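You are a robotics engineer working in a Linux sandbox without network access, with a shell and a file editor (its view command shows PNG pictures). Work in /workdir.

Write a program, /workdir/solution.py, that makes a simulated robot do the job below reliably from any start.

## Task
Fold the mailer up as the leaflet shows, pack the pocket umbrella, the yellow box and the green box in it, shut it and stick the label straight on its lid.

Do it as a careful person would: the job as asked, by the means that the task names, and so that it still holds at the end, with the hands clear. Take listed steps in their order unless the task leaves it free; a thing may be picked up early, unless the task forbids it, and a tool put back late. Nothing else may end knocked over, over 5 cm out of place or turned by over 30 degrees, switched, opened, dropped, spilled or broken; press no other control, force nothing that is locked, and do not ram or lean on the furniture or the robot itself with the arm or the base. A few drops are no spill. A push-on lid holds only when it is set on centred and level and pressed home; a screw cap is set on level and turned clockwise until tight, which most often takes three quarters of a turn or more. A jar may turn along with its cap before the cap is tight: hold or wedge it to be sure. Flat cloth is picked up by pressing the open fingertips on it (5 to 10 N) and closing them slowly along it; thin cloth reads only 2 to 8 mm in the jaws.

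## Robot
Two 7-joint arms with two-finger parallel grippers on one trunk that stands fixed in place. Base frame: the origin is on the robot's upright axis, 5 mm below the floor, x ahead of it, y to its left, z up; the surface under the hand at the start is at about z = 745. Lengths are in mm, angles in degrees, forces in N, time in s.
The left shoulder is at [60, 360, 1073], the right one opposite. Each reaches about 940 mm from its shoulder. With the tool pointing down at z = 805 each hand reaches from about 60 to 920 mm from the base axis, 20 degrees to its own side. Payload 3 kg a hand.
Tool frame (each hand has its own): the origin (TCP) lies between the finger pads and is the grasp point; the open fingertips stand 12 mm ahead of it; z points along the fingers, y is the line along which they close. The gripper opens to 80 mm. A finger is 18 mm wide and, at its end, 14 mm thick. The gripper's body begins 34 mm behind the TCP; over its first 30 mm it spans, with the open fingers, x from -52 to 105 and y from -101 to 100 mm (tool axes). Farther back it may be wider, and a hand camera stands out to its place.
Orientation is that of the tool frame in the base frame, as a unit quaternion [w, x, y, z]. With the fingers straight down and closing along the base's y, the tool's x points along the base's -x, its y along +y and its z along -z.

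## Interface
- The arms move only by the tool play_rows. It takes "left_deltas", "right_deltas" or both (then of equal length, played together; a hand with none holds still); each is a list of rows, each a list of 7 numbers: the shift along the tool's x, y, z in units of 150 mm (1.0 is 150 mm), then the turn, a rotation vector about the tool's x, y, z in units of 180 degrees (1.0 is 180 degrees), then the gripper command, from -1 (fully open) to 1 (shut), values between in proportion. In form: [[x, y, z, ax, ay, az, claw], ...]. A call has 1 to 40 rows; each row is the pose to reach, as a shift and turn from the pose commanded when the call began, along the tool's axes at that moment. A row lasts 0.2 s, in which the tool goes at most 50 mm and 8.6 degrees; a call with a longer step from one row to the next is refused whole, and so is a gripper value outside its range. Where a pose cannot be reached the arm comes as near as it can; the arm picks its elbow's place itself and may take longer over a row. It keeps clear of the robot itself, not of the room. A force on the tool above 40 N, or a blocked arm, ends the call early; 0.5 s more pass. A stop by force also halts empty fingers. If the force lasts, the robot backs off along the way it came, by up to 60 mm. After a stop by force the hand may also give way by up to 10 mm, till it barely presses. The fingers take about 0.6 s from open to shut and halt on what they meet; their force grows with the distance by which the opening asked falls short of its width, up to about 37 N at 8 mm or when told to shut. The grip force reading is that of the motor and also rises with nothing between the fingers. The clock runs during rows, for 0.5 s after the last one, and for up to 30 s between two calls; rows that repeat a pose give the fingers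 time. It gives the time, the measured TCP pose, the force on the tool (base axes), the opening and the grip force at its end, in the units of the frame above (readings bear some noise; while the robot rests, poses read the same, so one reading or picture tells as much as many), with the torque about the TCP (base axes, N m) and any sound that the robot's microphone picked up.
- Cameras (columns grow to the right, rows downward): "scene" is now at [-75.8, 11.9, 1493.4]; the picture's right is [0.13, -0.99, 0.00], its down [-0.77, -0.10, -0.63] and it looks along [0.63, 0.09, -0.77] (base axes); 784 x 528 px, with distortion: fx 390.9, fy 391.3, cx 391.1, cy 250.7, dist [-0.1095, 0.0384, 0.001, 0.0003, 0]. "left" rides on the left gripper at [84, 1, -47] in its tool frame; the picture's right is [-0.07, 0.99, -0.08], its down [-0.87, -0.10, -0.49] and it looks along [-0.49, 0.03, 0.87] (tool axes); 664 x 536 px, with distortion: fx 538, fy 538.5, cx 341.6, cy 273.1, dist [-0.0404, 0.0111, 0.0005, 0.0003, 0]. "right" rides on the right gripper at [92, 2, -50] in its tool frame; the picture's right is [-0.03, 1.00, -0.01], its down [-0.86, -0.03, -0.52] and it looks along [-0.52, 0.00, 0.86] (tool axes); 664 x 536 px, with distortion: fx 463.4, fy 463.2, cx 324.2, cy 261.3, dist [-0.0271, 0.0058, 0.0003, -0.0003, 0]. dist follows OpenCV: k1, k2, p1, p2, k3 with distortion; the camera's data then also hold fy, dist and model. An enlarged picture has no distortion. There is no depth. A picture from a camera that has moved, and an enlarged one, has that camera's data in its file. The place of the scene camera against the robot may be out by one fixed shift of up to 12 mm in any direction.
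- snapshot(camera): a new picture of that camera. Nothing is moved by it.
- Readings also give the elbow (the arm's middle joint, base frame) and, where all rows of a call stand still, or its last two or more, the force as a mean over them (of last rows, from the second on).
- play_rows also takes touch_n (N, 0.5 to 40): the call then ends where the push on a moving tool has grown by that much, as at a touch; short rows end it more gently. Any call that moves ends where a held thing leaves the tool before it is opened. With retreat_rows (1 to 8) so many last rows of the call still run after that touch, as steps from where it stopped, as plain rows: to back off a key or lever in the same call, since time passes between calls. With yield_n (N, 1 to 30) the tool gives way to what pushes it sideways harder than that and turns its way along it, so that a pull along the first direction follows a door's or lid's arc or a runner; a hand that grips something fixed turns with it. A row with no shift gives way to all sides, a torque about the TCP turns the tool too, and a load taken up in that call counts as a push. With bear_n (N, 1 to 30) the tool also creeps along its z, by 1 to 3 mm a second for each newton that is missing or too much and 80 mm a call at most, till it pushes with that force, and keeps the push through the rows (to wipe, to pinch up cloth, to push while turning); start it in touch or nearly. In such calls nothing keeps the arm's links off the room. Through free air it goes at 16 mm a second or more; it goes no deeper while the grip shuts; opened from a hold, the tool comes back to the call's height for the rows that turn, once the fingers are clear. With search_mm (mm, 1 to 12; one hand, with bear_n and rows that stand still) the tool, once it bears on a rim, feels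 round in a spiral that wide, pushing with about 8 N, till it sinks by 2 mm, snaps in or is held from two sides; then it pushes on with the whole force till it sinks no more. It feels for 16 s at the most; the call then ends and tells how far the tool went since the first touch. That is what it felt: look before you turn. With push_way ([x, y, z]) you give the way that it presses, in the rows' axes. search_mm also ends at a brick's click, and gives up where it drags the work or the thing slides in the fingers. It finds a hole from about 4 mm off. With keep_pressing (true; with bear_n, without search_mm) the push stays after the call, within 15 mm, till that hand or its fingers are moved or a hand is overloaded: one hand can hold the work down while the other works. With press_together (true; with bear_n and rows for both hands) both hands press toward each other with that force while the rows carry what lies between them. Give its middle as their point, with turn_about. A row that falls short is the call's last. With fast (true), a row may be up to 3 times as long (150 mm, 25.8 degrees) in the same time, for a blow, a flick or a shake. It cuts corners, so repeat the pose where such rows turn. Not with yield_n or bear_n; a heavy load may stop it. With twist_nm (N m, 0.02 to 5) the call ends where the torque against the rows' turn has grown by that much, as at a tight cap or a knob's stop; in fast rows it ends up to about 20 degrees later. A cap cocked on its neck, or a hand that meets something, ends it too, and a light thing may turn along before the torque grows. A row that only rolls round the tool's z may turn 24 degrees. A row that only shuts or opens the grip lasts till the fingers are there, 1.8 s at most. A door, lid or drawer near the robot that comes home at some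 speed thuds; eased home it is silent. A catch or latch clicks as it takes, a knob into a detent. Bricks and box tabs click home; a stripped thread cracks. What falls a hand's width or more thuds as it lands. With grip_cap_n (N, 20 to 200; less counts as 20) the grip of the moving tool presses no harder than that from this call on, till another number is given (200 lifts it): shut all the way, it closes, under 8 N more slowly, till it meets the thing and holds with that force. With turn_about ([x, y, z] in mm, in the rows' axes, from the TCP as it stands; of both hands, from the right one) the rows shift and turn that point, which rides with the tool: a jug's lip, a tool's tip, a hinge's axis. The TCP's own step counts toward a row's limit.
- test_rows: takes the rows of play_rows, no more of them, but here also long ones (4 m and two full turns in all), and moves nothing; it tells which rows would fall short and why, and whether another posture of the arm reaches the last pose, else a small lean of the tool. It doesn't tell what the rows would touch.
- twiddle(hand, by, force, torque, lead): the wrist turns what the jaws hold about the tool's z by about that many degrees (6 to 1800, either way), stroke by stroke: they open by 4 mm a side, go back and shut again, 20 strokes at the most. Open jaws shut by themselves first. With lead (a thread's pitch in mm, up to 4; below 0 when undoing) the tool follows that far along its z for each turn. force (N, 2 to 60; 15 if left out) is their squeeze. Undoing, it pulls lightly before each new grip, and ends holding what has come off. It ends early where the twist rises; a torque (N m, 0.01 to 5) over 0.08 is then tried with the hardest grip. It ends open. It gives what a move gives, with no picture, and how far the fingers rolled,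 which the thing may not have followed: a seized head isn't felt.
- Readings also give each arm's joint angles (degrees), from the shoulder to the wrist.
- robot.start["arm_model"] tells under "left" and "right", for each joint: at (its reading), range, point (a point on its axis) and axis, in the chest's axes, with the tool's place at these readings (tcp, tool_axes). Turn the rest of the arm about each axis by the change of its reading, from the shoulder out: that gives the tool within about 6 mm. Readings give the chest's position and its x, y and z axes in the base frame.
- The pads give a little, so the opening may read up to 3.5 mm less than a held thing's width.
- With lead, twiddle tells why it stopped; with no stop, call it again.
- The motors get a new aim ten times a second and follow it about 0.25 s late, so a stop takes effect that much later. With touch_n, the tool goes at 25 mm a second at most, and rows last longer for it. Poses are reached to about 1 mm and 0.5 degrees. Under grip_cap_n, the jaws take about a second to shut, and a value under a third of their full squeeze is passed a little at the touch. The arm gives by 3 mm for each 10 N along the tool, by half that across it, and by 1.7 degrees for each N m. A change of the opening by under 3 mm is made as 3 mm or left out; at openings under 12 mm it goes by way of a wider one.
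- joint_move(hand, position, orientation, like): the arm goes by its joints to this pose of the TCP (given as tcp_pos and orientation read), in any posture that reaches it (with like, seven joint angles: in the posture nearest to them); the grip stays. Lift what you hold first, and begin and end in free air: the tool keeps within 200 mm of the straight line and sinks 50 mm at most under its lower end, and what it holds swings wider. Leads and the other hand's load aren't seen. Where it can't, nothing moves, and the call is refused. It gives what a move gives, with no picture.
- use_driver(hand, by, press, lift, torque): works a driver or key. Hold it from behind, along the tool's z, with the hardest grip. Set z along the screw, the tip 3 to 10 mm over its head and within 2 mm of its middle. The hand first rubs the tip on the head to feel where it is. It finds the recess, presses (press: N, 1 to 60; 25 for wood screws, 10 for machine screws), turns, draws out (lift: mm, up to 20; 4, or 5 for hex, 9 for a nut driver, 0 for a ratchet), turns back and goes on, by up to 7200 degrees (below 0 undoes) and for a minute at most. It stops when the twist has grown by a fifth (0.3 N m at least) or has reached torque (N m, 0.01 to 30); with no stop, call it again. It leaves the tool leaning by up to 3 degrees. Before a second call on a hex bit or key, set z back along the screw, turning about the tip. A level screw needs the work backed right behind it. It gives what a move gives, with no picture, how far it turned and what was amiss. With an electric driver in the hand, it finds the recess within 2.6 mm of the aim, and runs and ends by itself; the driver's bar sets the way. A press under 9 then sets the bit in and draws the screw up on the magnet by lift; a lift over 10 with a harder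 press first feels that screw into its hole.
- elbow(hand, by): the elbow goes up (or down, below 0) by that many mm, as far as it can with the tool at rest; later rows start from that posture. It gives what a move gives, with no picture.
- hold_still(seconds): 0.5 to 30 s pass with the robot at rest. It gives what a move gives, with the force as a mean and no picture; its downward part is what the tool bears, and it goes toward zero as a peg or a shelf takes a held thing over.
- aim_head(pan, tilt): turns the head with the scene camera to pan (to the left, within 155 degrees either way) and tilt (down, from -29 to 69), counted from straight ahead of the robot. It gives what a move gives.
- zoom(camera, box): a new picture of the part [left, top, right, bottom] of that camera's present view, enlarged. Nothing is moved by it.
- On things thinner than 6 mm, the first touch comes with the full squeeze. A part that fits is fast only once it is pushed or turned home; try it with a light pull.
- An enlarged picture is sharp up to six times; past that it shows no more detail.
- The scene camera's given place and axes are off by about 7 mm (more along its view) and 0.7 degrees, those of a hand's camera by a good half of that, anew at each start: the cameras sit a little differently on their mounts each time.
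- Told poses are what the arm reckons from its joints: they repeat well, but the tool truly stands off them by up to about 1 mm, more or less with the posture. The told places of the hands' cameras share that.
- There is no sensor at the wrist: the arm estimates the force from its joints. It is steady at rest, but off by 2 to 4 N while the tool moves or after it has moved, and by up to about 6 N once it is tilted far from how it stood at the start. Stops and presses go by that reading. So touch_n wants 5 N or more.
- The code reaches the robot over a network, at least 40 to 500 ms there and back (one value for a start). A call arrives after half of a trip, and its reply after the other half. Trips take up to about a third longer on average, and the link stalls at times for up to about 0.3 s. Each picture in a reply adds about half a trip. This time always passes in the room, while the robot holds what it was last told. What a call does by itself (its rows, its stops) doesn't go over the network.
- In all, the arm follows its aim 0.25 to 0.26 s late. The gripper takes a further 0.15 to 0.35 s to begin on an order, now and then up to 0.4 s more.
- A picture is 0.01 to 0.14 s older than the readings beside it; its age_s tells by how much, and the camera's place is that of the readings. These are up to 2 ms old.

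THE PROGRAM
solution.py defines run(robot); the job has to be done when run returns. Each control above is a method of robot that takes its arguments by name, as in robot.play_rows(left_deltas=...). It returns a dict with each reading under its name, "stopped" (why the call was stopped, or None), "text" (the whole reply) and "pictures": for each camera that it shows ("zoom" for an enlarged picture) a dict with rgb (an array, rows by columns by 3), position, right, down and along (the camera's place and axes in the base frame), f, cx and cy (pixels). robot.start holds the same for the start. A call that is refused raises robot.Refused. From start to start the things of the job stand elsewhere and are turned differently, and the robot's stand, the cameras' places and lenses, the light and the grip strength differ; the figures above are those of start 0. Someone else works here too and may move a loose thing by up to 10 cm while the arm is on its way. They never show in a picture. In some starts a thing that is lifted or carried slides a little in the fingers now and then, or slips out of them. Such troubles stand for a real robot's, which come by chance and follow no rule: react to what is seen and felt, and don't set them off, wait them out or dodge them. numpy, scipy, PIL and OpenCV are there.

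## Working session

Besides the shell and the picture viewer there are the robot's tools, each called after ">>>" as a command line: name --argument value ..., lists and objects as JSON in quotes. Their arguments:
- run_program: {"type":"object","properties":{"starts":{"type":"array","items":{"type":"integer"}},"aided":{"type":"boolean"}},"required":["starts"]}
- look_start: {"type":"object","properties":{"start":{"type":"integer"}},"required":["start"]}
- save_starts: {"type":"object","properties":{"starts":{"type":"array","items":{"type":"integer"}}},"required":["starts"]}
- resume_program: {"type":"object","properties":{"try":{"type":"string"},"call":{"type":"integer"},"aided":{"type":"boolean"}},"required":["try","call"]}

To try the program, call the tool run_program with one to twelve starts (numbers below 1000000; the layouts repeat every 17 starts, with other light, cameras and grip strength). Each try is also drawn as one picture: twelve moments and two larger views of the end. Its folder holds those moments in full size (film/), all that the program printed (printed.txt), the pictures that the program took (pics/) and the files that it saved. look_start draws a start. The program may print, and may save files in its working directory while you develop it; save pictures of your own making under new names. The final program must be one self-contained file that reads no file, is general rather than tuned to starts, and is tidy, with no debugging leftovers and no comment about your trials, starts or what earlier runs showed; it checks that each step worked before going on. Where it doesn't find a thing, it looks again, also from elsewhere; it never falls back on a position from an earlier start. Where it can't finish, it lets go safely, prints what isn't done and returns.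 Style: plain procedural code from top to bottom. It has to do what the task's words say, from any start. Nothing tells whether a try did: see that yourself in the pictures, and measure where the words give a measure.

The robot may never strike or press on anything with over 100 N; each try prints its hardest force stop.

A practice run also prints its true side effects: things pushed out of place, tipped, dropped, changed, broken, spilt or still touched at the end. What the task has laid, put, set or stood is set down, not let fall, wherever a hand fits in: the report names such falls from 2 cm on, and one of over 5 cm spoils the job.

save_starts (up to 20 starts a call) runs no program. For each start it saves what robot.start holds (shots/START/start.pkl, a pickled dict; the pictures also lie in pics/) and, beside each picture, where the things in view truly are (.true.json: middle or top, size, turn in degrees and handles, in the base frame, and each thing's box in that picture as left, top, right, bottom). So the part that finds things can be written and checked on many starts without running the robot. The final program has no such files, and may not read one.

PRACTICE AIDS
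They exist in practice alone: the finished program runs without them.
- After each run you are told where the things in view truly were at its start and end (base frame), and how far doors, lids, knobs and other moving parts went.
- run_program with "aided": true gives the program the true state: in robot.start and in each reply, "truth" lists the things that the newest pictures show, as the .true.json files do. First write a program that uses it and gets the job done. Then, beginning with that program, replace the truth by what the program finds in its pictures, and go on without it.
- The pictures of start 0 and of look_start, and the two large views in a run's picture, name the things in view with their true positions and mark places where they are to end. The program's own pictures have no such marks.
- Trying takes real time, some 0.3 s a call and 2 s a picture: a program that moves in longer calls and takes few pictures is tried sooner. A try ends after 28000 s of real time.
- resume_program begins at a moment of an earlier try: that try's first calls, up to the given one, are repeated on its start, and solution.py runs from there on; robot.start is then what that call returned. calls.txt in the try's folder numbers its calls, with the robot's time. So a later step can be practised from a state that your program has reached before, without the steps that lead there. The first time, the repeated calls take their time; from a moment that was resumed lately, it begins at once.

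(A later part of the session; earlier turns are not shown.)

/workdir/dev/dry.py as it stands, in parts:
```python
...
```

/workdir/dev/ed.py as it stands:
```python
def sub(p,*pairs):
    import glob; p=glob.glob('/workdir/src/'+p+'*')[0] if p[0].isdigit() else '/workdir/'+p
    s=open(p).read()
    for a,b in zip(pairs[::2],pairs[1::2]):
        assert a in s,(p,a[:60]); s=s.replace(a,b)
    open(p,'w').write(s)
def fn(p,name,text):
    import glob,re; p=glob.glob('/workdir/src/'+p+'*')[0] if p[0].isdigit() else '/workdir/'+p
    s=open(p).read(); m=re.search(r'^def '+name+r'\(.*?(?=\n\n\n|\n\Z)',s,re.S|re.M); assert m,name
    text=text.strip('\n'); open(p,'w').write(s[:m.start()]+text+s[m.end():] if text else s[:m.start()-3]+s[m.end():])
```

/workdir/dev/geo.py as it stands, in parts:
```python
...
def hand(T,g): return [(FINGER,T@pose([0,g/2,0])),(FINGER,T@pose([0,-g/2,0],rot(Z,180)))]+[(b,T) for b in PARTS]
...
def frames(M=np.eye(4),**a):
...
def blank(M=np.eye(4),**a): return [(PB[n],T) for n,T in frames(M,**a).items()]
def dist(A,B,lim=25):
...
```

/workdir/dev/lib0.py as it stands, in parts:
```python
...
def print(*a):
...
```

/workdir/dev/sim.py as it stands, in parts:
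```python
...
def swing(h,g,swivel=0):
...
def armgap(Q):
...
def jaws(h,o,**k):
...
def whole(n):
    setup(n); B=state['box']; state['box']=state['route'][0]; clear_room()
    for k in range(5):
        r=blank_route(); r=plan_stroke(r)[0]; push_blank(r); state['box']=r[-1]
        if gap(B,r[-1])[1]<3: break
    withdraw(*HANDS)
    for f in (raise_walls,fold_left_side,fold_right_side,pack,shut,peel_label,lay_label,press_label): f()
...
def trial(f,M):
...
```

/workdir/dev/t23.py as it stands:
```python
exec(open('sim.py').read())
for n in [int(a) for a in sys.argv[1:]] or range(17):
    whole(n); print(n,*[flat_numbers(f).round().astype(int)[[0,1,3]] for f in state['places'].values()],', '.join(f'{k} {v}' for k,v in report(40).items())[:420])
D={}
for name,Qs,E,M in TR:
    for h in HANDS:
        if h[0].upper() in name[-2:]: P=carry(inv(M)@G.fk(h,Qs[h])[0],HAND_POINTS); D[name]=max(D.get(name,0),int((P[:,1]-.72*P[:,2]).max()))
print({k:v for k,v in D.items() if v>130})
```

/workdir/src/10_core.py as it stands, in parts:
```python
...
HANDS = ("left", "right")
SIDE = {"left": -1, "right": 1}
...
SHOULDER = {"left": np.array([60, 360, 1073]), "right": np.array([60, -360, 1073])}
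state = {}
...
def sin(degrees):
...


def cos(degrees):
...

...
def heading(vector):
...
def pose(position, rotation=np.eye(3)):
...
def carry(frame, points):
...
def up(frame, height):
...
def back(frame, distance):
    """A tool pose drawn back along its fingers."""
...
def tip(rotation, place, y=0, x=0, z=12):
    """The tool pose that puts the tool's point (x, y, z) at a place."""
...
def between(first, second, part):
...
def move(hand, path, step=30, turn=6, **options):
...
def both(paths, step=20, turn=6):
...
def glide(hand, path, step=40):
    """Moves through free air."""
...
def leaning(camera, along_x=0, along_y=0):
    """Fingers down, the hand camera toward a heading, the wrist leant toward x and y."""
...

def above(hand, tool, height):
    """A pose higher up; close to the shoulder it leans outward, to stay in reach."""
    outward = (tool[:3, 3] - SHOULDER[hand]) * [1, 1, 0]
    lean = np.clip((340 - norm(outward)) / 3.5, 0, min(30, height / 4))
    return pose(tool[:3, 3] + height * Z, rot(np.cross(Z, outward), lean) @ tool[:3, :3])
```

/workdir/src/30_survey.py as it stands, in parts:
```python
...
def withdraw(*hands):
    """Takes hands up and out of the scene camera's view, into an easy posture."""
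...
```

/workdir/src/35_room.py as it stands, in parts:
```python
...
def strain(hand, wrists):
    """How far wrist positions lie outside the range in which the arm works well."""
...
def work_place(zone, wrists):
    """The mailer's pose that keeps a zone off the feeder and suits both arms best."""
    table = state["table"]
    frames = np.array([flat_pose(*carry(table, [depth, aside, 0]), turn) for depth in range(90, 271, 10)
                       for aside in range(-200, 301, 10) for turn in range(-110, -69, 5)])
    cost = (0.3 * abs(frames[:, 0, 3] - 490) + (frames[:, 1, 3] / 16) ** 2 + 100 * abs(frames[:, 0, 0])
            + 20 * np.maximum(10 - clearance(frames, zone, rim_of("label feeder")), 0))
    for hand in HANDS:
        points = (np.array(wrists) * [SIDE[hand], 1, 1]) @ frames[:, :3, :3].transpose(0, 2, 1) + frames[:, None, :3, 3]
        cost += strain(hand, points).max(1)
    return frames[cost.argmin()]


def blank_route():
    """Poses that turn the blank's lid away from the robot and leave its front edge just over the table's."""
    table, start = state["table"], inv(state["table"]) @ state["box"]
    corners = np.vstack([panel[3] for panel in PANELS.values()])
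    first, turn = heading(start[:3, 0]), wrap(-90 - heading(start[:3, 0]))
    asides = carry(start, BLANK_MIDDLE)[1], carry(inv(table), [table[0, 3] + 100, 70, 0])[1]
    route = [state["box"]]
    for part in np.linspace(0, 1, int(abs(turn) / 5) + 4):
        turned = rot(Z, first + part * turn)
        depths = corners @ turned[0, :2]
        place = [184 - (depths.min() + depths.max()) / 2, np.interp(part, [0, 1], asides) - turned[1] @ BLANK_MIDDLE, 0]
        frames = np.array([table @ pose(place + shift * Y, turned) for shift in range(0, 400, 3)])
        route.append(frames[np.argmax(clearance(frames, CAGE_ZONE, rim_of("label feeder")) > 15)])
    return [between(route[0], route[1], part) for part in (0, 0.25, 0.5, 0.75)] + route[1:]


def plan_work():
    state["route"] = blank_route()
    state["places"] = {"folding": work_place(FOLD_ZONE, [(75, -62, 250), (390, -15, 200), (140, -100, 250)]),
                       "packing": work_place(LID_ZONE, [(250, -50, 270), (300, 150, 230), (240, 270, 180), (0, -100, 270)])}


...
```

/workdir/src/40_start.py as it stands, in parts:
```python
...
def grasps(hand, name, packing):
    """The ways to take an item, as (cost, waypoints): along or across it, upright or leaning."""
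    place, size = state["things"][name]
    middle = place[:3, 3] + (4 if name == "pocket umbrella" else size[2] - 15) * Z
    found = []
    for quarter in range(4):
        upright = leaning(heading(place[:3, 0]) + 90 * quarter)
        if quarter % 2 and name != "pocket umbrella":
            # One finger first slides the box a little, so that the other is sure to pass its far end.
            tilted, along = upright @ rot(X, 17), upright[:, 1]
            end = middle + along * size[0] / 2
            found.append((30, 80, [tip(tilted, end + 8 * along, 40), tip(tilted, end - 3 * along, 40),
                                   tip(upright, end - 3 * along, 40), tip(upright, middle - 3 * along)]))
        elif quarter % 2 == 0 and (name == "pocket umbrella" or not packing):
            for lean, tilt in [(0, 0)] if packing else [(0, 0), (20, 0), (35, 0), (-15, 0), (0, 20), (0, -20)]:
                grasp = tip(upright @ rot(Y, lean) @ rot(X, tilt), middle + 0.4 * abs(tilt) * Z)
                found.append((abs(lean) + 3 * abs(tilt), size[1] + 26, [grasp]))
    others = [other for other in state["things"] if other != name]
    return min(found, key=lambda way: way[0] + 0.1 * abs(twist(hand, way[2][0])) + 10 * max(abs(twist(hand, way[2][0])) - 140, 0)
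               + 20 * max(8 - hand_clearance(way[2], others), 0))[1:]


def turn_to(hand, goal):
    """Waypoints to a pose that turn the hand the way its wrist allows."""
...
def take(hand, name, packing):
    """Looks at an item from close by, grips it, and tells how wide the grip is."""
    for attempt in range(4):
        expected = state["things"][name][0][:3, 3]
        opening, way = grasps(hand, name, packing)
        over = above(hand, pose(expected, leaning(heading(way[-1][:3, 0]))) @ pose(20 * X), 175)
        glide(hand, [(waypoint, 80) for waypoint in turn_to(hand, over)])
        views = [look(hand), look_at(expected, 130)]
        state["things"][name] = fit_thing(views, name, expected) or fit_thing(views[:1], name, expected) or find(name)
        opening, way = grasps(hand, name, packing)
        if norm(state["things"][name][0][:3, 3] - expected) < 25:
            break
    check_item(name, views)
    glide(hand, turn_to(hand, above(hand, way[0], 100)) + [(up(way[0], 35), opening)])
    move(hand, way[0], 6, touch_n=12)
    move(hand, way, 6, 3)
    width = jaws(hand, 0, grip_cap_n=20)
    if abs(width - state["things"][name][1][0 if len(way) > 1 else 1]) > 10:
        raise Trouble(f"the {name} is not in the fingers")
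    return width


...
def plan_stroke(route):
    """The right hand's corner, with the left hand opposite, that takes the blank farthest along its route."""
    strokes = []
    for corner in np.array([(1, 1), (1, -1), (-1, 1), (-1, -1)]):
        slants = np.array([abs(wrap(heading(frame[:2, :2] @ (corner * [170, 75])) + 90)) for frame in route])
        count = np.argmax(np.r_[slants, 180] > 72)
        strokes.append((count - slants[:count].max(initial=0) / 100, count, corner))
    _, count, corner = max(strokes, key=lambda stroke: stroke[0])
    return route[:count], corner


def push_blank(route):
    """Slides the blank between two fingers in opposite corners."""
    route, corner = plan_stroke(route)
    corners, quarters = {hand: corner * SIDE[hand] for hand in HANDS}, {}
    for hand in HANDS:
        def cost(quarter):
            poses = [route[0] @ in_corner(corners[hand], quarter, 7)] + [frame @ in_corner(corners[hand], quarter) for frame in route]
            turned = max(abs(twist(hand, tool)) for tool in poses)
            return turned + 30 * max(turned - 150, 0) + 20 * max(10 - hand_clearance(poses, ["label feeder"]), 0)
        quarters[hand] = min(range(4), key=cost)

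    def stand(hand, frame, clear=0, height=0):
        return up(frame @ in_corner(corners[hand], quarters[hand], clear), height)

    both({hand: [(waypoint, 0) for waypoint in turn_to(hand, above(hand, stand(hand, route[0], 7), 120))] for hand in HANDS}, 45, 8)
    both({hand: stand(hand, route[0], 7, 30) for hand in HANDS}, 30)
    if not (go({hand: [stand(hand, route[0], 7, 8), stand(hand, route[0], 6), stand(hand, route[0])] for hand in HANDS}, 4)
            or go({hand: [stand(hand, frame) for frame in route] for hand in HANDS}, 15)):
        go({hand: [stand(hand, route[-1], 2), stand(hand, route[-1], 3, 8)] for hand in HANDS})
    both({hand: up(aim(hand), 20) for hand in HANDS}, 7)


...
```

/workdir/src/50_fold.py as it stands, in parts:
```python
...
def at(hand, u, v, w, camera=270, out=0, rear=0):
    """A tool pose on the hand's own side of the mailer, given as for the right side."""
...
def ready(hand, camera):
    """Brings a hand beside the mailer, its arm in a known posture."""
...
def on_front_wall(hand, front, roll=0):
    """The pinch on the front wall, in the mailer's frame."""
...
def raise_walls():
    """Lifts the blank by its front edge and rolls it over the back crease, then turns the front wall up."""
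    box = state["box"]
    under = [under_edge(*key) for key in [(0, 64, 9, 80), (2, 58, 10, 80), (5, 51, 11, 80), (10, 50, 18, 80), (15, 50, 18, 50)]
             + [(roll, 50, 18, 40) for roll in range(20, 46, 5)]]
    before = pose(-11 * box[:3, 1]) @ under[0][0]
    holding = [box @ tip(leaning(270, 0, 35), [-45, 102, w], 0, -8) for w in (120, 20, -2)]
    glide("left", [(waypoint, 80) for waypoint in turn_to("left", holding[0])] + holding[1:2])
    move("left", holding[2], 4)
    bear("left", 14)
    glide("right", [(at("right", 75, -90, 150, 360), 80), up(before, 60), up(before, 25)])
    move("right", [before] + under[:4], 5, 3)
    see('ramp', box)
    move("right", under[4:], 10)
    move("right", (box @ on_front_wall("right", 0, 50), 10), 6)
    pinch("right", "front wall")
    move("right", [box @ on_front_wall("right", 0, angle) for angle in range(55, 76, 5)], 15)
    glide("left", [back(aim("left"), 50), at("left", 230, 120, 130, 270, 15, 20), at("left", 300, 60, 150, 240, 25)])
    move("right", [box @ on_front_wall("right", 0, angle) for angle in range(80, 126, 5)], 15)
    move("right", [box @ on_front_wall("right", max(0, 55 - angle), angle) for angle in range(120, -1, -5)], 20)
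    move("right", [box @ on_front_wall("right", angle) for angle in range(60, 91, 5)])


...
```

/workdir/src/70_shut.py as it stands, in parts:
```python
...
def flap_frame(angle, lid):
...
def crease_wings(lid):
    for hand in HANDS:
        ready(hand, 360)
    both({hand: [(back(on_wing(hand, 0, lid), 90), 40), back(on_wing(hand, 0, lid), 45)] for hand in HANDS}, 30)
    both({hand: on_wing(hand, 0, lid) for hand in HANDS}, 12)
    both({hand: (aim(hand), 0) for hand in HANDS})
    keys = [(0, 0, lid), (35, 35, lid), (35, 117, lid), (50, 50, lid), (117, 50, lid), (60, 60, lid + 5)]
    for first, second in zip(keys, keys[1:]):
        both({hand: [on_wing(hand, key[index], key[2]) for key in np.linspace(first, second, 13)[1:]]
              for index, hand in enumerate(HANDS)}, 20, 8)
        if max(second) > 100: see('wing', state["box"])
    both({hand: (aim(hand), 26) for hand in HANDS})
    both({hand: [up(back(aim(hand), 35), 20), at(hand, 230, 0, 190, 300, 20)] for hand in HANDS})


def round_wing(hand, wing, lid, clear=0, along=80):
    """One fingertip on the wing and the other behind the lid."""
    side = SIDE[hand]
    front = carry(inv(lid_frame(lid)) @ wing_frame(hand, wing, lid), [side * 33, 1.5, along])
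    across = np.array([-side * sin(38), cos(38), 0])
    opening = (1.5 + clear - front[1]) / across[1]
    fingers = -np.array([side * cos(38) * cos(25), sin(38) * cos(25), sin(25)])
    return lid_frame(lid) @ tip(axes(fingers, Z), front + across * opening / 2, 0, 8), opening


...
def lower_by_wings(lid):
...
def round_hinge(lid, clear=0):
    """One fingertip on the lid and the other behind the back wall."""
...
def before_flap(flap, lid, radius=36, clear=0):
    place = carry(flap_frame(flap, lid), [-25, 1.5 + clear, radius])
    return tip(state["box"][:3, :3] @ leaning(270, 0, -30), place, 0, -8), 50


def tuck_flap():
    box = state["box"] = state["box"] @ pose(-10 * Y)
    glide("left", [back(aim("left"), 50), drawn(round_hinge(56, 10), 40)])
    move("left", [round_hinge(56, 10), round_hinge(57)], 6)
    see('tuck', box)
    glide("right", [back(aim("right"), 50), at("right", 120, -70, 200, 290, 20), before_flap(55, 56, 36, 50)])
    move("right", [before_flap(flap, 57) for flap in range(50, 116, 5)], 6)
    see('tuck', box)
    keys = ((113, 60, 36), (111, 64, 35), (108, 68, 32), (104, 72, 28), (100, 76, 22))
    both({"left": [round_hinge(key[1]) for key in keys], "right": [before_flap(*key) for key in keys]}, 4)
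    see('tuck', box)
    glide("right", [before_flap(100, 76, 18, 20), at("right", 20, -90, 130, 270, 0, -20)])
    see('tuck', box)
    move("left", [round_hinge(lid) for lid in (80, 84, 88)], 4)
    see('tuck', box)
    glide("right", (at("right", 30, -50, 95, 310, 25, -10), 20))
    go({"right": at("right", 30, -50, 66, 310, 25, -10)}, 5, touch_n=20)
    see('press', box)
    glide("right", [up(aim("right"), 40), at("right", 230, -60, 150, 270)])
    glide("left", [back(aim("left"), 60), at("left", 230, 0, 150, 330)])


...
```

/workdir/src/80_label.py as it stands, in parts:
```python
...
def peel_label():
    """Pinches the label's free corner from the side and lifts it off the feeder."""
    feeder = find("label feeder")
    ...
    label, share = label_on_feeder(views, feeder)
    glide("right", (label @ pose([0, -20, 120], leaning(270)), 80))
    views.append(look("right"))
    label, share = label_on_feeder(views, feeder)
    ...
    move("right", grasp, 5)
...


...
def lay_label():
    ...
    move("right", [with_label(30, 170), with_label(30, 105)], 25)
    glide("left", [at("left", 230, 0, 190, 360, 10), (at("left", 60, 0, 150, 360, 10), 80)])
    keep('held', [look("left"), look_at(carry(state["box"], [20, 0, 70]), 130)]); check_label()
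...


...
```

```bash
cd /workdir/dev && python3 - <<'E'
exec(open('/workdir/dev/ed.py').read())
sub('70','(35, 117, lid), (50, 50, lid), (117, 50, lid)','(117, 35, lid), (47, 47, lid), (47, 117, lid)',
'''    across = np.array([-side * sin(38), cos(38), 0])''','''    behind = np.interp(lid, [-25, 35], [18, 38])
    across = np.array([-side * sin(behind), cos(behind), 0])''','side * cos(38) * cos(25), sin(38) * cos(25)','side * cos(behind) * cos(25), sin(behind) * cos(25)')
sub('35','abs(frames[:, 0, 3] - 490)','abs(frames[:, 0, 3] - 520)','(240, 270, 180)','(270, 210, 180)')
E
cat > t25.py <<'E'
exec(open('sim.py').read())
PL=[(500,0,-90),(525,0,-90),(573,0,-90),(520,90,-90),(490,170,-90),(490,170,-80)]
print('lower',*[trial(lambda:lower_by_wings(-25),M) for M in PL])
A=dict(front=90,back=90,fe=90,be=90,out=90,top=90); A['in']=90
for out,fr in ((0,30),(0,24),(0,20),(0,15),(-8,22)):
    def before_flap(flap, lid, radius=36, clear=0):
        place = carry(flap_frame(flap, lid), [-25, 1.5 + clear, radius])
        return tip(state["box"][:3, :3] @ leaning(270, out, -fr), place, 0, -8), 50
    print('tuck',out,fr,*[trial(lambda:(lower_by_wings(-25),TR.clear(),tuck_flap()),M) for M in PL])
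    state['box']=np.eye(4)
    for k in ((80,57,36),(115,57,36),(108,68,32),(100,76,22)):
        R=G.hand(*before_flap(*k)); print('   ',k,G.dist(G.hand(*round_hinge(k[1])),R,15),G.dist(R,G.blank(**A,lid=k[1],flap=k[0],wing=90),4))
E
time python3 t25.py
```

```text
lower 245/22j4  246/26j4  248/35j4  241/24j4  236/19j4  234/11j4 
tuck 0 30  99/ 1j7  101/ 1j7  106/ 4j7   97/ 7j7   95/17j7   95/15j4 
    (80, 57, 36) {} {'finger/flap': 0.0}
    (115, 57, 36) {} {'finger/flap': -0.0}
    (108, 68, 32) {} {'finger/flap': 0.0}
    (100, 76, 22) {'body/box': 12.7} {'finger/front': 2.1, 'finger/flap': -0.0}
tuck 0 24  99/ 1j6E 101/ 8j7  106/19j7   97/19j7   84/22j4   95/15j4 
    (80, 57, 36) {} {'finger/flap': 0.0}
    (115, 57, 36) {} {'finger/flap': -0.0}
    (108, 68, 32) {'body/box': 13.8} {'finger/flap': 0.0}
    (100, 76, 22) {'body/box': 8.5} {'finger/front': 2.5, 'finger/flap': -0.0}
tuck 0 20  99/ 1j6E 101/18j7  106/29j4   96/26j6   78/22j4   95/15j4 
    (80, 57, 36) {} {'finger/flap': -0.0}
    (115, 57, 36) {} {'finger/flap': -0.0}
    (108, 68, 32) {'body/box': 11.5} {'finger/flap': 0.0}
    (100, 76, 22) {'body/box': 5.2} {'finger/front': 3.0, 'finger/flap': -0.0}
tuck 0 15  91/ 1j6E  92/22j4   95/29j4   90/26j6   72/22j4   89/15j4 
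    (80, 57, 36) {} {'finger/flap': -0.0}
    (115, 57, 36) {'body/box': 12.7} {'finger/flap': -0.0}
    (108, 68, 32) {'body/box': 7.2} {'finger/flap': 0.0}
    (100, 76, 22) {'body/box': 0.8} {'finger/front': 3.8, 'finger/flap': -0.0}
tuck -8 22  98/ 1j6E  98/18j7  100/27j7   74/26j7   65/22j4   85/15j4 
    (80, 57, 36) {} {'finger/flap': -1.5}
    (115, 57, 36) {} {'finger/flap': -1.5}
    (108, 68, 32) {'body/box': 10.7} {'finger/front': 1.9, 'finger/flap': -1.3}
    (100, 76, 22) {'body/box': 4.0} {'finger/front': -1.4, 'finger/flap': -1.3}
real	0m8.508s
user	0m8.343s
sys	0m0.074s
```

```bash
cd /workdir/dev && python3 - <<'E'
exec(open('/workdir/dev/ed.py').read())
sub('70','leaning(270, 0, -30), place','leaning(270, 0, -20), place','at("right", 20, -90, 130, 270, 0, -20)','at("right", 40, -85, 110, 290, 15, -12)')
sub('40','''        over = above(hand, pose(expected, leaning(heading(way[-1][:3, 0]))) @ pose(20 * X), 175)
        glide(hand, [(waypoint, 80) for waypoint in turn_to(hand, over)])
''','''        swing(hand, above(hand, pose(expected, leaning(heading(way[-1][:3, 0]))), 165))
        jaws(hand, 80)
''','''    both({hand: [(waypoint, 0) for waypoint in turn_to(hand, above(hand, stand(hand, route[0], 7), 120))] for hand in HANDS}, 45, 8)
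    both({hand: stand(hand, route[0], 7, 30) for hand in HANDS}, 30)
''','''    for hand in HANDS:
        swing(hand, above(hand, stand(hand, route[0], 7), 130))
    both({hand: (stand(hand, route[0], 7, 30), 0) for hand in HANDS})
''')
sub('50','''    glide("left", [(waypoint, 80) for waypoint in turn_to("left", holding[0])] + holding[1:2])''','''    glide("left", [(holding[0], 80), holding[1]])''')
sub('80','''    glide("right", (label @ pose([0, -20, 120], leaning(270)), 80))
''','''    swing("right", label @ pose([0, -20, 120], leaning(270)))
    jaws("right", 80)
''','''    glide("left", [at("left", 230, 0, 190, 360, 10), (at("left", 60, 0, 150, 360, 10), 80)])''','''    ready("left", 360)
    glide("left", (at("left", 60, 0, 150, 360, 10), 80))''')
sub('dev/sim.py',"r=blank_route(); r=plan","withdraw(*HANDS); r=blank_route(); r=plan")
E
sed -i '/^D={}/,$d; s/report(40)/report(36)/' t23.py; time python3 t23.py
```

```text
0 [526  54 -85] [503  26 -90] pack_umbrellaL gap 26
1 [519  29 -90] [516   9 -90] pack_umbrellaL gap 26
2 [ 514   38 -100] [525   8 -90] push_blankLR lj4 3, withdrawLR lj4 1, pack_umbrellaL gap 25
3 [529  79 -90] [521  58 -90] push_blankLR lj4 1, withdrawLR lj4 1, pack_umbrellaL gap 24
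4 [518 100 -95] [518  80 -90] push_blankLR lj4 2, withdrawLR lj4 2, pack_umbrellaL gap 24, takeR rj4 2
5 [518   0 -90] [518   0 -90] push_blankLR rerr -21, withdrawLR rerr -15, raise_wallsR rerr -292, raise_wallsR rj4 1, raise_wallsR hgap -31, raise_wallsR rj2 1, slide_toR rj4 1, slide_toR rerr -245, fold_earsL hgap -12, fold_earsL gap -82, swingL gap 25, crease_doorR rj2 1, crease_doorR rerr -262, crease_doorR rj4 1, crease_doorL hgap -29, crease_doorL gap 18, take_front_wallL hgap -22, take_front_wallL gap 1, leave_front_wallR gap 1, leave_front
6 [522  48 -90] [517   7 -90] pack_umbrellaL gap 25
7 [524  24 -90] [524   4 -90] pack_umbrellaL gap 25
8 [518   6 -90] [519  -4 -90] takeR rj4 2, takeL lj4 1, takeL lerr -23, parkL lj4 1, push_blankLR rj4 4, raise_wallsR rj4 5, pack_umbrellaL gap 27
9 [544 163 -90] [ 483   94 -100] pack_umbrellaL gap 28, crease_flapR rj5 1
10 [526  38 -85] [522  -2 -90] takeR rj4 1, takeR rerr -8, parkR rj4 1, pack_umbrellaL gap 25, peel_labelR rj4 1, peel_labelR rerr -7, lay_labelR rj4 1, lay_labelR rerr -5, dabL gap 13, press_labelL gap 17, feelL gap 24
11 [ 493  209 -105] [497 159 -90] push_blankLR lj4 1, push_blankLR lerr -19, push_blankLR lj7 1, fold_earsL gap 30, fold_earsR rj6 1, fold_earsR rj5 1, fold_earsR rerr -97, fold_earsR gap 17, pack_umbrellaL gap 24, bringL lj4 1, bringL lerr -2, pack_boxL lj1 4
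12 [523  45 -90] [521  -5 -90] pack_umbrellaL gap 25
13 [573   5 -90] [573  -5 -90] push_blankLR rerr -40, withdrawLR rerr -35, push_blankLR lerr -22, raise_wallsL lerr -162, raise_wallsL lj4 1, raise_wallsR rerr -257, raise_wallsR rj4 1, raise_wallsR rj2 1, slide_toR rj4 1, slide_toR rerr -206, swingL hgap -35, swingL gap -42, fold_earsL gap -87, fold_earsL hgap -28, crease_doorR rj4 1, crease_doorR rerr -222, crease_doorL hgap -21, crease_doorL gap 30, take_front_wallL gap -4, take_front_wallL hga
14 [518  57 -95] [524  -4 -90] takeR rj4 4, push_blankLR lj4 3, withdrawLR lj4 3, pack_umbrellaL gap 25
15 [517   2 -90] [517   2 -90] pack_umbrellaL gap 27
16 [510  46 -90] [513  16 -90] pack_umbrellaL gap 26, takeR rj7 1
real	0m59.104s
user	0m57.018s
sys	0m1.204s
```

```bash
cd /workdir/dev && python3 - <<'E'
exec(open('/workdir/dev/ed.py').read())
sub('10','(340 - norm(outward)) / 3.5, 0, min(30, height / 4)','(380 - norm(outward)) / 3.5, 0, min(30, height / 3)','''    outward = (tool[:3, 3] - SHOULDER[hand]) * [1, 1, 0]''','''    outward = (wrist(tool) - SHOULDER[hand]) * [1, 1, 0]''',
'''def above(hand''','''def wrist(tool):
    return back(tool, 207)[:3, 3]


def above(hand''')
sub('35','''    route = [state["box"]]
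''','''    deepest = [(corners @ start[0, :2]).max() + start[0, 3], *[np.clip(745 - table[0, 3], 320, 440)] * 2, 390]
    route = [state["box"]]
''','''        depths = corners @ turned[0, :2]
        place = [184 - (depths.min() + depths.max()) / 2, np.interp''','''        depth = np.interp(part, [0, 0.2, 0.8, 1], deepest) if abs(turn) > 40 else np.interp(part, [0, 1], deepest[::3])
        place = [depth - (corners @ turned[0, :2]).max(), np.interp''')
sub('40','''        count = np.argmax(np.r_[slants, 180] > 72)''','''        reaches = np.array([max(norm(carry(frame, [*corner * [170, 75] * SIDE[hand], 220]) - SHOULDER[hand]) for hand in HANDS)
                            for frame in route])
        count = np.argmax(np.r_[(slants > 72) | (reaches > 790), True])''',
'''               + 20 * max(8 - hand''','''               + 2 * max(strain(hand, wrist(way[2][0])) - 70, 0) + 20 * max(8 - hand''',
'''both({hand: (stand(hand, route[0], 7, 30), 0) for hand in HANDS})''','''both({hand: (above(hand, stand(hand, route[0], 7), 30), 0) for hand in HANDS})''',
'[(up(way[0], 35), opening)]','[(above(hand, way[0], 40), opening), up(way[0], 22)]')
sub('50','leaning(270, 0, 35), [-45','leaning(270, 0, 22), [-45',
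'''    move("right", [box @ on_front_wall("right", 0, angle) for angle in range(80, 126, 5)], 15)
    move("right", [box @ on_front_wall("right", max(0, 55 - angle), angle) for angle in range(120, -1, -5)], 20)
''','''    near = box @ pose(-np.clip(box[0, 3] - 430, 0, 130) * Y)
    move("right", [between(box, near, (angle - 75) / 50) @ on_front_wall("right", 0, angle) for angle in range(80, 126, 5)], 15)
    move("right", [between(box, near, max(0, angle - 55) / 70) @ on_front_wall("right", max(0, 55 - angle), angle)
                   for angle in range(120, -1, -5)], 20)
''')
sub('80','''swing("right", label @ pose([0, -20, 120], leaning(270)))''','''swing("right", above("right", label @ pose(-20 * Y, leaning(270)), 120))''')
E
cat >> sim.py <<'E'
def trace(pat,every=3,lim=14):
    T=[t for t in TR if t[0].startswith(pat)]
    for t in T[::max(every,len(T)//lim)]:
        print(t[0],*[f"{t[1][h].astype(int)} {G.fk(h,t[1][h])[0][:3,3].astype(int)} e{t[2][h]:.0f}" for h in HANDS if h[0].upper() in t[0][-2:]],round(armgap(t[1])[0]))
E
sed -i "s/report(36).items())/report(36).items() if k!='pack_umbrellaL gap' and not(k[-2:]=='j4' and v>1))/" t23.py; time python3 t23.py 2 3 5 6 7 8 10 11 12 13
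```

```text
2 [ 514   38 -100] [525   8 -90] 
3 [529  79 -90] [521  58 -90] push_blankLR lj4 1, withdrawLR lj4 1
5 [518   0 -90] [518   0 -90] 
6 [522  48 -90] [517   7 -90] 
7 [524  24 -90] [524   4 -90] 
8 [518   6 -90] [519  -4 -90] takeR rj6 1, bringR rj6 1, bringR rerr -33, pack_boxR rj6 1, pack_boxR rerr -90
10 [526  38 -85] [522  -2 -90] takeR rj4 1, takeR rerr -17, parkR rj4 1, peel_labelR rj4 1, peel_labelR rerr -6, lay_labelR rj4 1, lay_labelR rerr -5, dabL gap 13, press_labelL gap 17, feelL gap 24
11 [ 493  209 -105] [497 159 -90] push_blankLR lj4 1, push_blankLR lerr -2, push_blankLR lj6 1, withdrawLR lj6 1, withdrawLR lj5 1, withdrawLR lerr -90, fold_earsL gap 30, fold_earsR rj6 1, fold_earsR rj5 1, fold_earsR rerr -97, fold_earsR gap 17, bringL lj4 1, bringL lerr -3, pack_boxL lj1 1
12 [523  45 -90] [521  -5 -90] 
13 [573   5 -90] [573  -5 -90] 
real	0m35.780s
user	0m34.546s
sys	0m0.731s
```

```bash
cd /workdir; ls; wc -l src/*.py; cat dev/mk; cat dev/e28.py; cat dev/dbg.py
```

```text
__pycache__
dev
pics
runs
shots
solution.py
src
start0
  231 src/10_core.py
  118 src/20_camera.py
  140 src/22_mailer.py
  132 src/24_things.py
   89 src/30_survey.py
  111 src/35_room.py
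  144 src/40_start.py
  226 src/50_fold.py
   62 src/60_pack.py
  125 src/70_shut.py
   61 src/80_label.py
   13 src/90_job.py
 1452 total
#!/bin/bash
cd /workdir; cat src/*.py dev/dbg.py dev/$1.py > solution.py; echo "run=guard(run)" >> solution.py; python3 -m py_compile solution.py
def run(robot):
    begin(robot); DBG.update(verbose=False,late=1,skip=('ramp','slid','ears','roll','rock','shut','lock','wing','tuck'))
    steps(survey,clear_room,turn_blank,raise_walls,fold_left_side,fold_right_side,pack,shut,peel_label,lay_label,press_label)

# ======== debug
import pickle, sys
from PIL import Image
LOG=open('log.txt','w')
def log(*a): LOG.write(' '.join(map(str,a))+'\n'); LOG.flush()
np.set_printoptions(precision=1,suppress=True,linewidth=200)
TRUTH={}; DBG={'n':0,'verbose':True,'k':0}
class Spy:
    def __init__(s,r): s.r=r; s.start=r.start; s.Refused=r.Refused
    def __getattr__(s,n):
        def f(**k):
            DBG['n']+=1; r=getattr(s.r,n)(**k); note(r)
            if n in('play_rows','joint_move'): DBG['text']=r['text']
            return r
        return f
def note(r):
    for t in r.get('truth') or []: TRUTH[t['name']]=t
_begin=begin
def begin(robot):
    _begin(Spy(robot)); note(robot.start)
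    for h in HANDS:
        if reading(h,'finger_force')>8: state['opening'][h]=0
_go=go
def go(paths,*a,**k):
    goal={h:(p[-1] if isinstance(p,list) else p) for h,p in paths.items()}; goal={h:(g[0] if isinstance(g,tuple) else g) for h,g in goal.items()}
    s=_go(paths,*a,**k); r=state['readings']; f=sys._getframe(1)
    while f.f_code.co_name in('move','glide','jaws','both'): f=f.f_back
    extra=[l[-170:] for l in DBG['text'].split('\n') if not l.startswith(('time_s','left_','right_','left joints','right joints','chest','head','stop'))]
    if (DBG['verbose'] and f.f_code.co_name not in('bear',)) or extra or (s and 'touch_n' not in k):
        log(f" #{DBG['n']} {f.f_code.co_name}",*[f"{h[0]} e{gap(measured(h),goal[h])} F{np.round(reading(h,'wrist_force')).astype(int)} g{r[h+'_grip_width']}"+(str(reading(h,'joint angles').astype(int)) if s or DBG.get('q') else '') for h in paths],(s or '').replace('the force on the tool passed its limit','force')[:50],extra or '')
    return s
def _proj(c,P):
    P=np.asarray(P,float)-c['position']; z=P@c['along']; x=P@c['right']/z; y=P@c['down']/z
    if c.get('dist') is not None:
        k1,k2,p1,p2,k3=c['dist']; r2=x*x+y*y; g=1+r2*(k1+r2*(k2+r2*k3)); x,y=x*g,y*g
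    return np.array([c['cx']+c['f']*x,c['cy']+c['f']*y])
SHORT={'front wall':'f','back wall':'b','lid':'lid','tuck flap':'flap','front ear':'fe','back ear':'be','outer wall':'H1','wall top':'H2','inner wall':'H3','lid wing':'w'}
def short(n):
    n=n[7:]
    for s in('left ','right '):
        if n.startswith(s): return SHORT.get(n[len(s):],n)+s[0].upper()
    return SHORT.get(n,n)
def see(name,M=None,half=230,cam='scene'):
    R=state['robot']; M=state['box'] if M is None else M
    if name in DBG.get('skip',()): return
    if cam=='scene':
        if 'scene' not in DBG: DBG['scene']=R.snapshot(camera='scene')['pictures']['scene']
        c=DBG['scene']; P=M[:3,3]+[0,0,60]; p=_proj(c,P); w=half*c['f']/((P-c['position'])@c['along'])
        r=R.zoom(camera='scene',box=[int(b) for b in(max(0,p[0]-w),max(0,p[1]-w*.67),min(783,p[0]+w),min(527,p[1]+w*.67))])
    else: r=R.snapshot(camera=cam)
    c=list(r['pictures'].values())[0]; DBG['k']+=1; name='%02d%s'%(DBG['k'],name); T=r.get('truth') or []
    log(f"#{DBG['n']} pic",name,' '.join(f"{short(t['name'])}={t['now']:.1f}" for t in sorted(T,key=lambda t:t['name']) if 'now' in t and abs(t['now'])>1.5 and not(DBG.get('late') and 88<t['now']<91 and short(t['name'])[:2] not in('li','fl','wL','wR'))),*[('at',flat_numbers(inv(state['box'])@true_box())[[0,1,3]].round().astype(int).tolist(),t['tilt']) for t in T if t['name']=='mailer'])
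    DBG['k']-=1; keep(name[2:],[view_of(c,cam)])
def true_box():
    t=TRUTH['mailer']; return pose([*t['centre'][:2],t['foot_top_z'][0]],rot(Z,t['yaw']))
def ang(n): return TRUTH['mailer '+n]['now']
# ======== experiment
def guard(f):
    def run(robot):
        try: f(robot)
        except Exception as e:
            import traceback; log('EXC',repr(e)[:300],[(t.name,t.lineno) for t in traceback.extract_tb(e.__traceback__)[1:]]); see('exc',state['box'],400)
    return run
def angles(name,M):
    R=state['robot']; T={}
    for cam in('left','right','scene'):
        for t in R.snapshot(camera=cam).get('truth') or []: T[t['name']]=t
    log(f"#{DBG['n']} ang",name,' '.join(f"{short(n)}={t['now']:.1f}" for n,t in sorted(T.items()) if 'now' in t and abs(t['now'])>1.5 and not(DBG.get('late') and 88<t['now']<91 and short(t['name'])[:2] not in('li','fl','wL','wR'))),[(t['centre'],t['yaw'],t['tilt']) for t in T.values() if t['name']=='mailer'])
def true_item(name):
    t=TRUTH[name]; return pose([*t['centre'][:2],t['foot_top_z'][0]],rot(Z,t['yaw'])),np.array(t['size'])
def items():
    if not TRUTH: return
    M=true_box()
    log('  items',*[f"{n[:6]} {carry(inv(M),TRUTH[n]['centre'])} y{wrap(TRUTH[n]['yaw']-TRUTH['mailer']['yaw'],180):.0f} t{TRUTH[n]['tilt']}" for n in('pocket umbrella','yellow box','green box')])
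def keep(name,views):
    DBG['k']+=1
    for i,view in enumerate(views):
        v=dict(view); v['tone']=np.round(np.exp(v['tone'])-6).astype('u1'); v['state']={k:x for k,x in state.items() if k not in('robot','scene')}
        pickle.dump((v,state['readings'],dict(TRUTH)),open('%02d%s%d.view'%(DBG['k'],name,i),'wb')); Image.fromarray(v['tone']).save('%02d%s%d.png'%(DBG['k'],name,i))
def check_item(name,views):
    if name in TRUTH:
        p,s=state['things'][name]; P,S=true_item(name); e=(p-P)[:2,3]; t=wrap(heading(p[:3,0])-heading(P[:3,0]),180)
        if norm(e)>2.5 or abs(t)>3 or max(abs(s-S))>5: keep(name[:5],views); log(f"#{DBG['n']}",name[:6],'err',e,round(t,1),s-S)
def check_box(name,share=0,folds={}):
    log(f"#{DBG['n']}",name,flat_numbers(state['box']).round()[[0,1,3]],round(share,2),'err',flat_numbers(inv(true_box())@state['box']) if TRUTH else '',*[f"{k}={v:.0f}/{TRUTH.get('mailer '+k.replace('wing','lid wing').replace('flap','tuck flap'),{}).get('now')}" for k,v in folds.items()])
def check_label(L=None,share=0):
    t=TRUTH.get('label'); T=flat_pose(*t['centre'],t['yaw']) if t else None
    log(f"#{DBG['n']} label",*(['on box',flat_numbers(inv(true_box())@T),t['tilt'],t['foot_top_z']] if t else []),*([round(share,2),'err',flat_numbers(inv(T if t else state['box'])@L)] if L is not None else []))
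def dump(name):
    LOG.write(f"[{DBG['n']} {name}] "); LOG.flush(); pickle.dump({k:x for k,x in state.items() if k not in('robot','readings')},open(name+'.state','wb'))
def restore(run,name):
    import glob; s=pickle.load(open(glob.glob(f'/workdir/runs/{run}*/{name}.state')[0],'rb')); state.update(s)
def steps(*fs):
    for f in fs: f(); dump(f.__name__)
```

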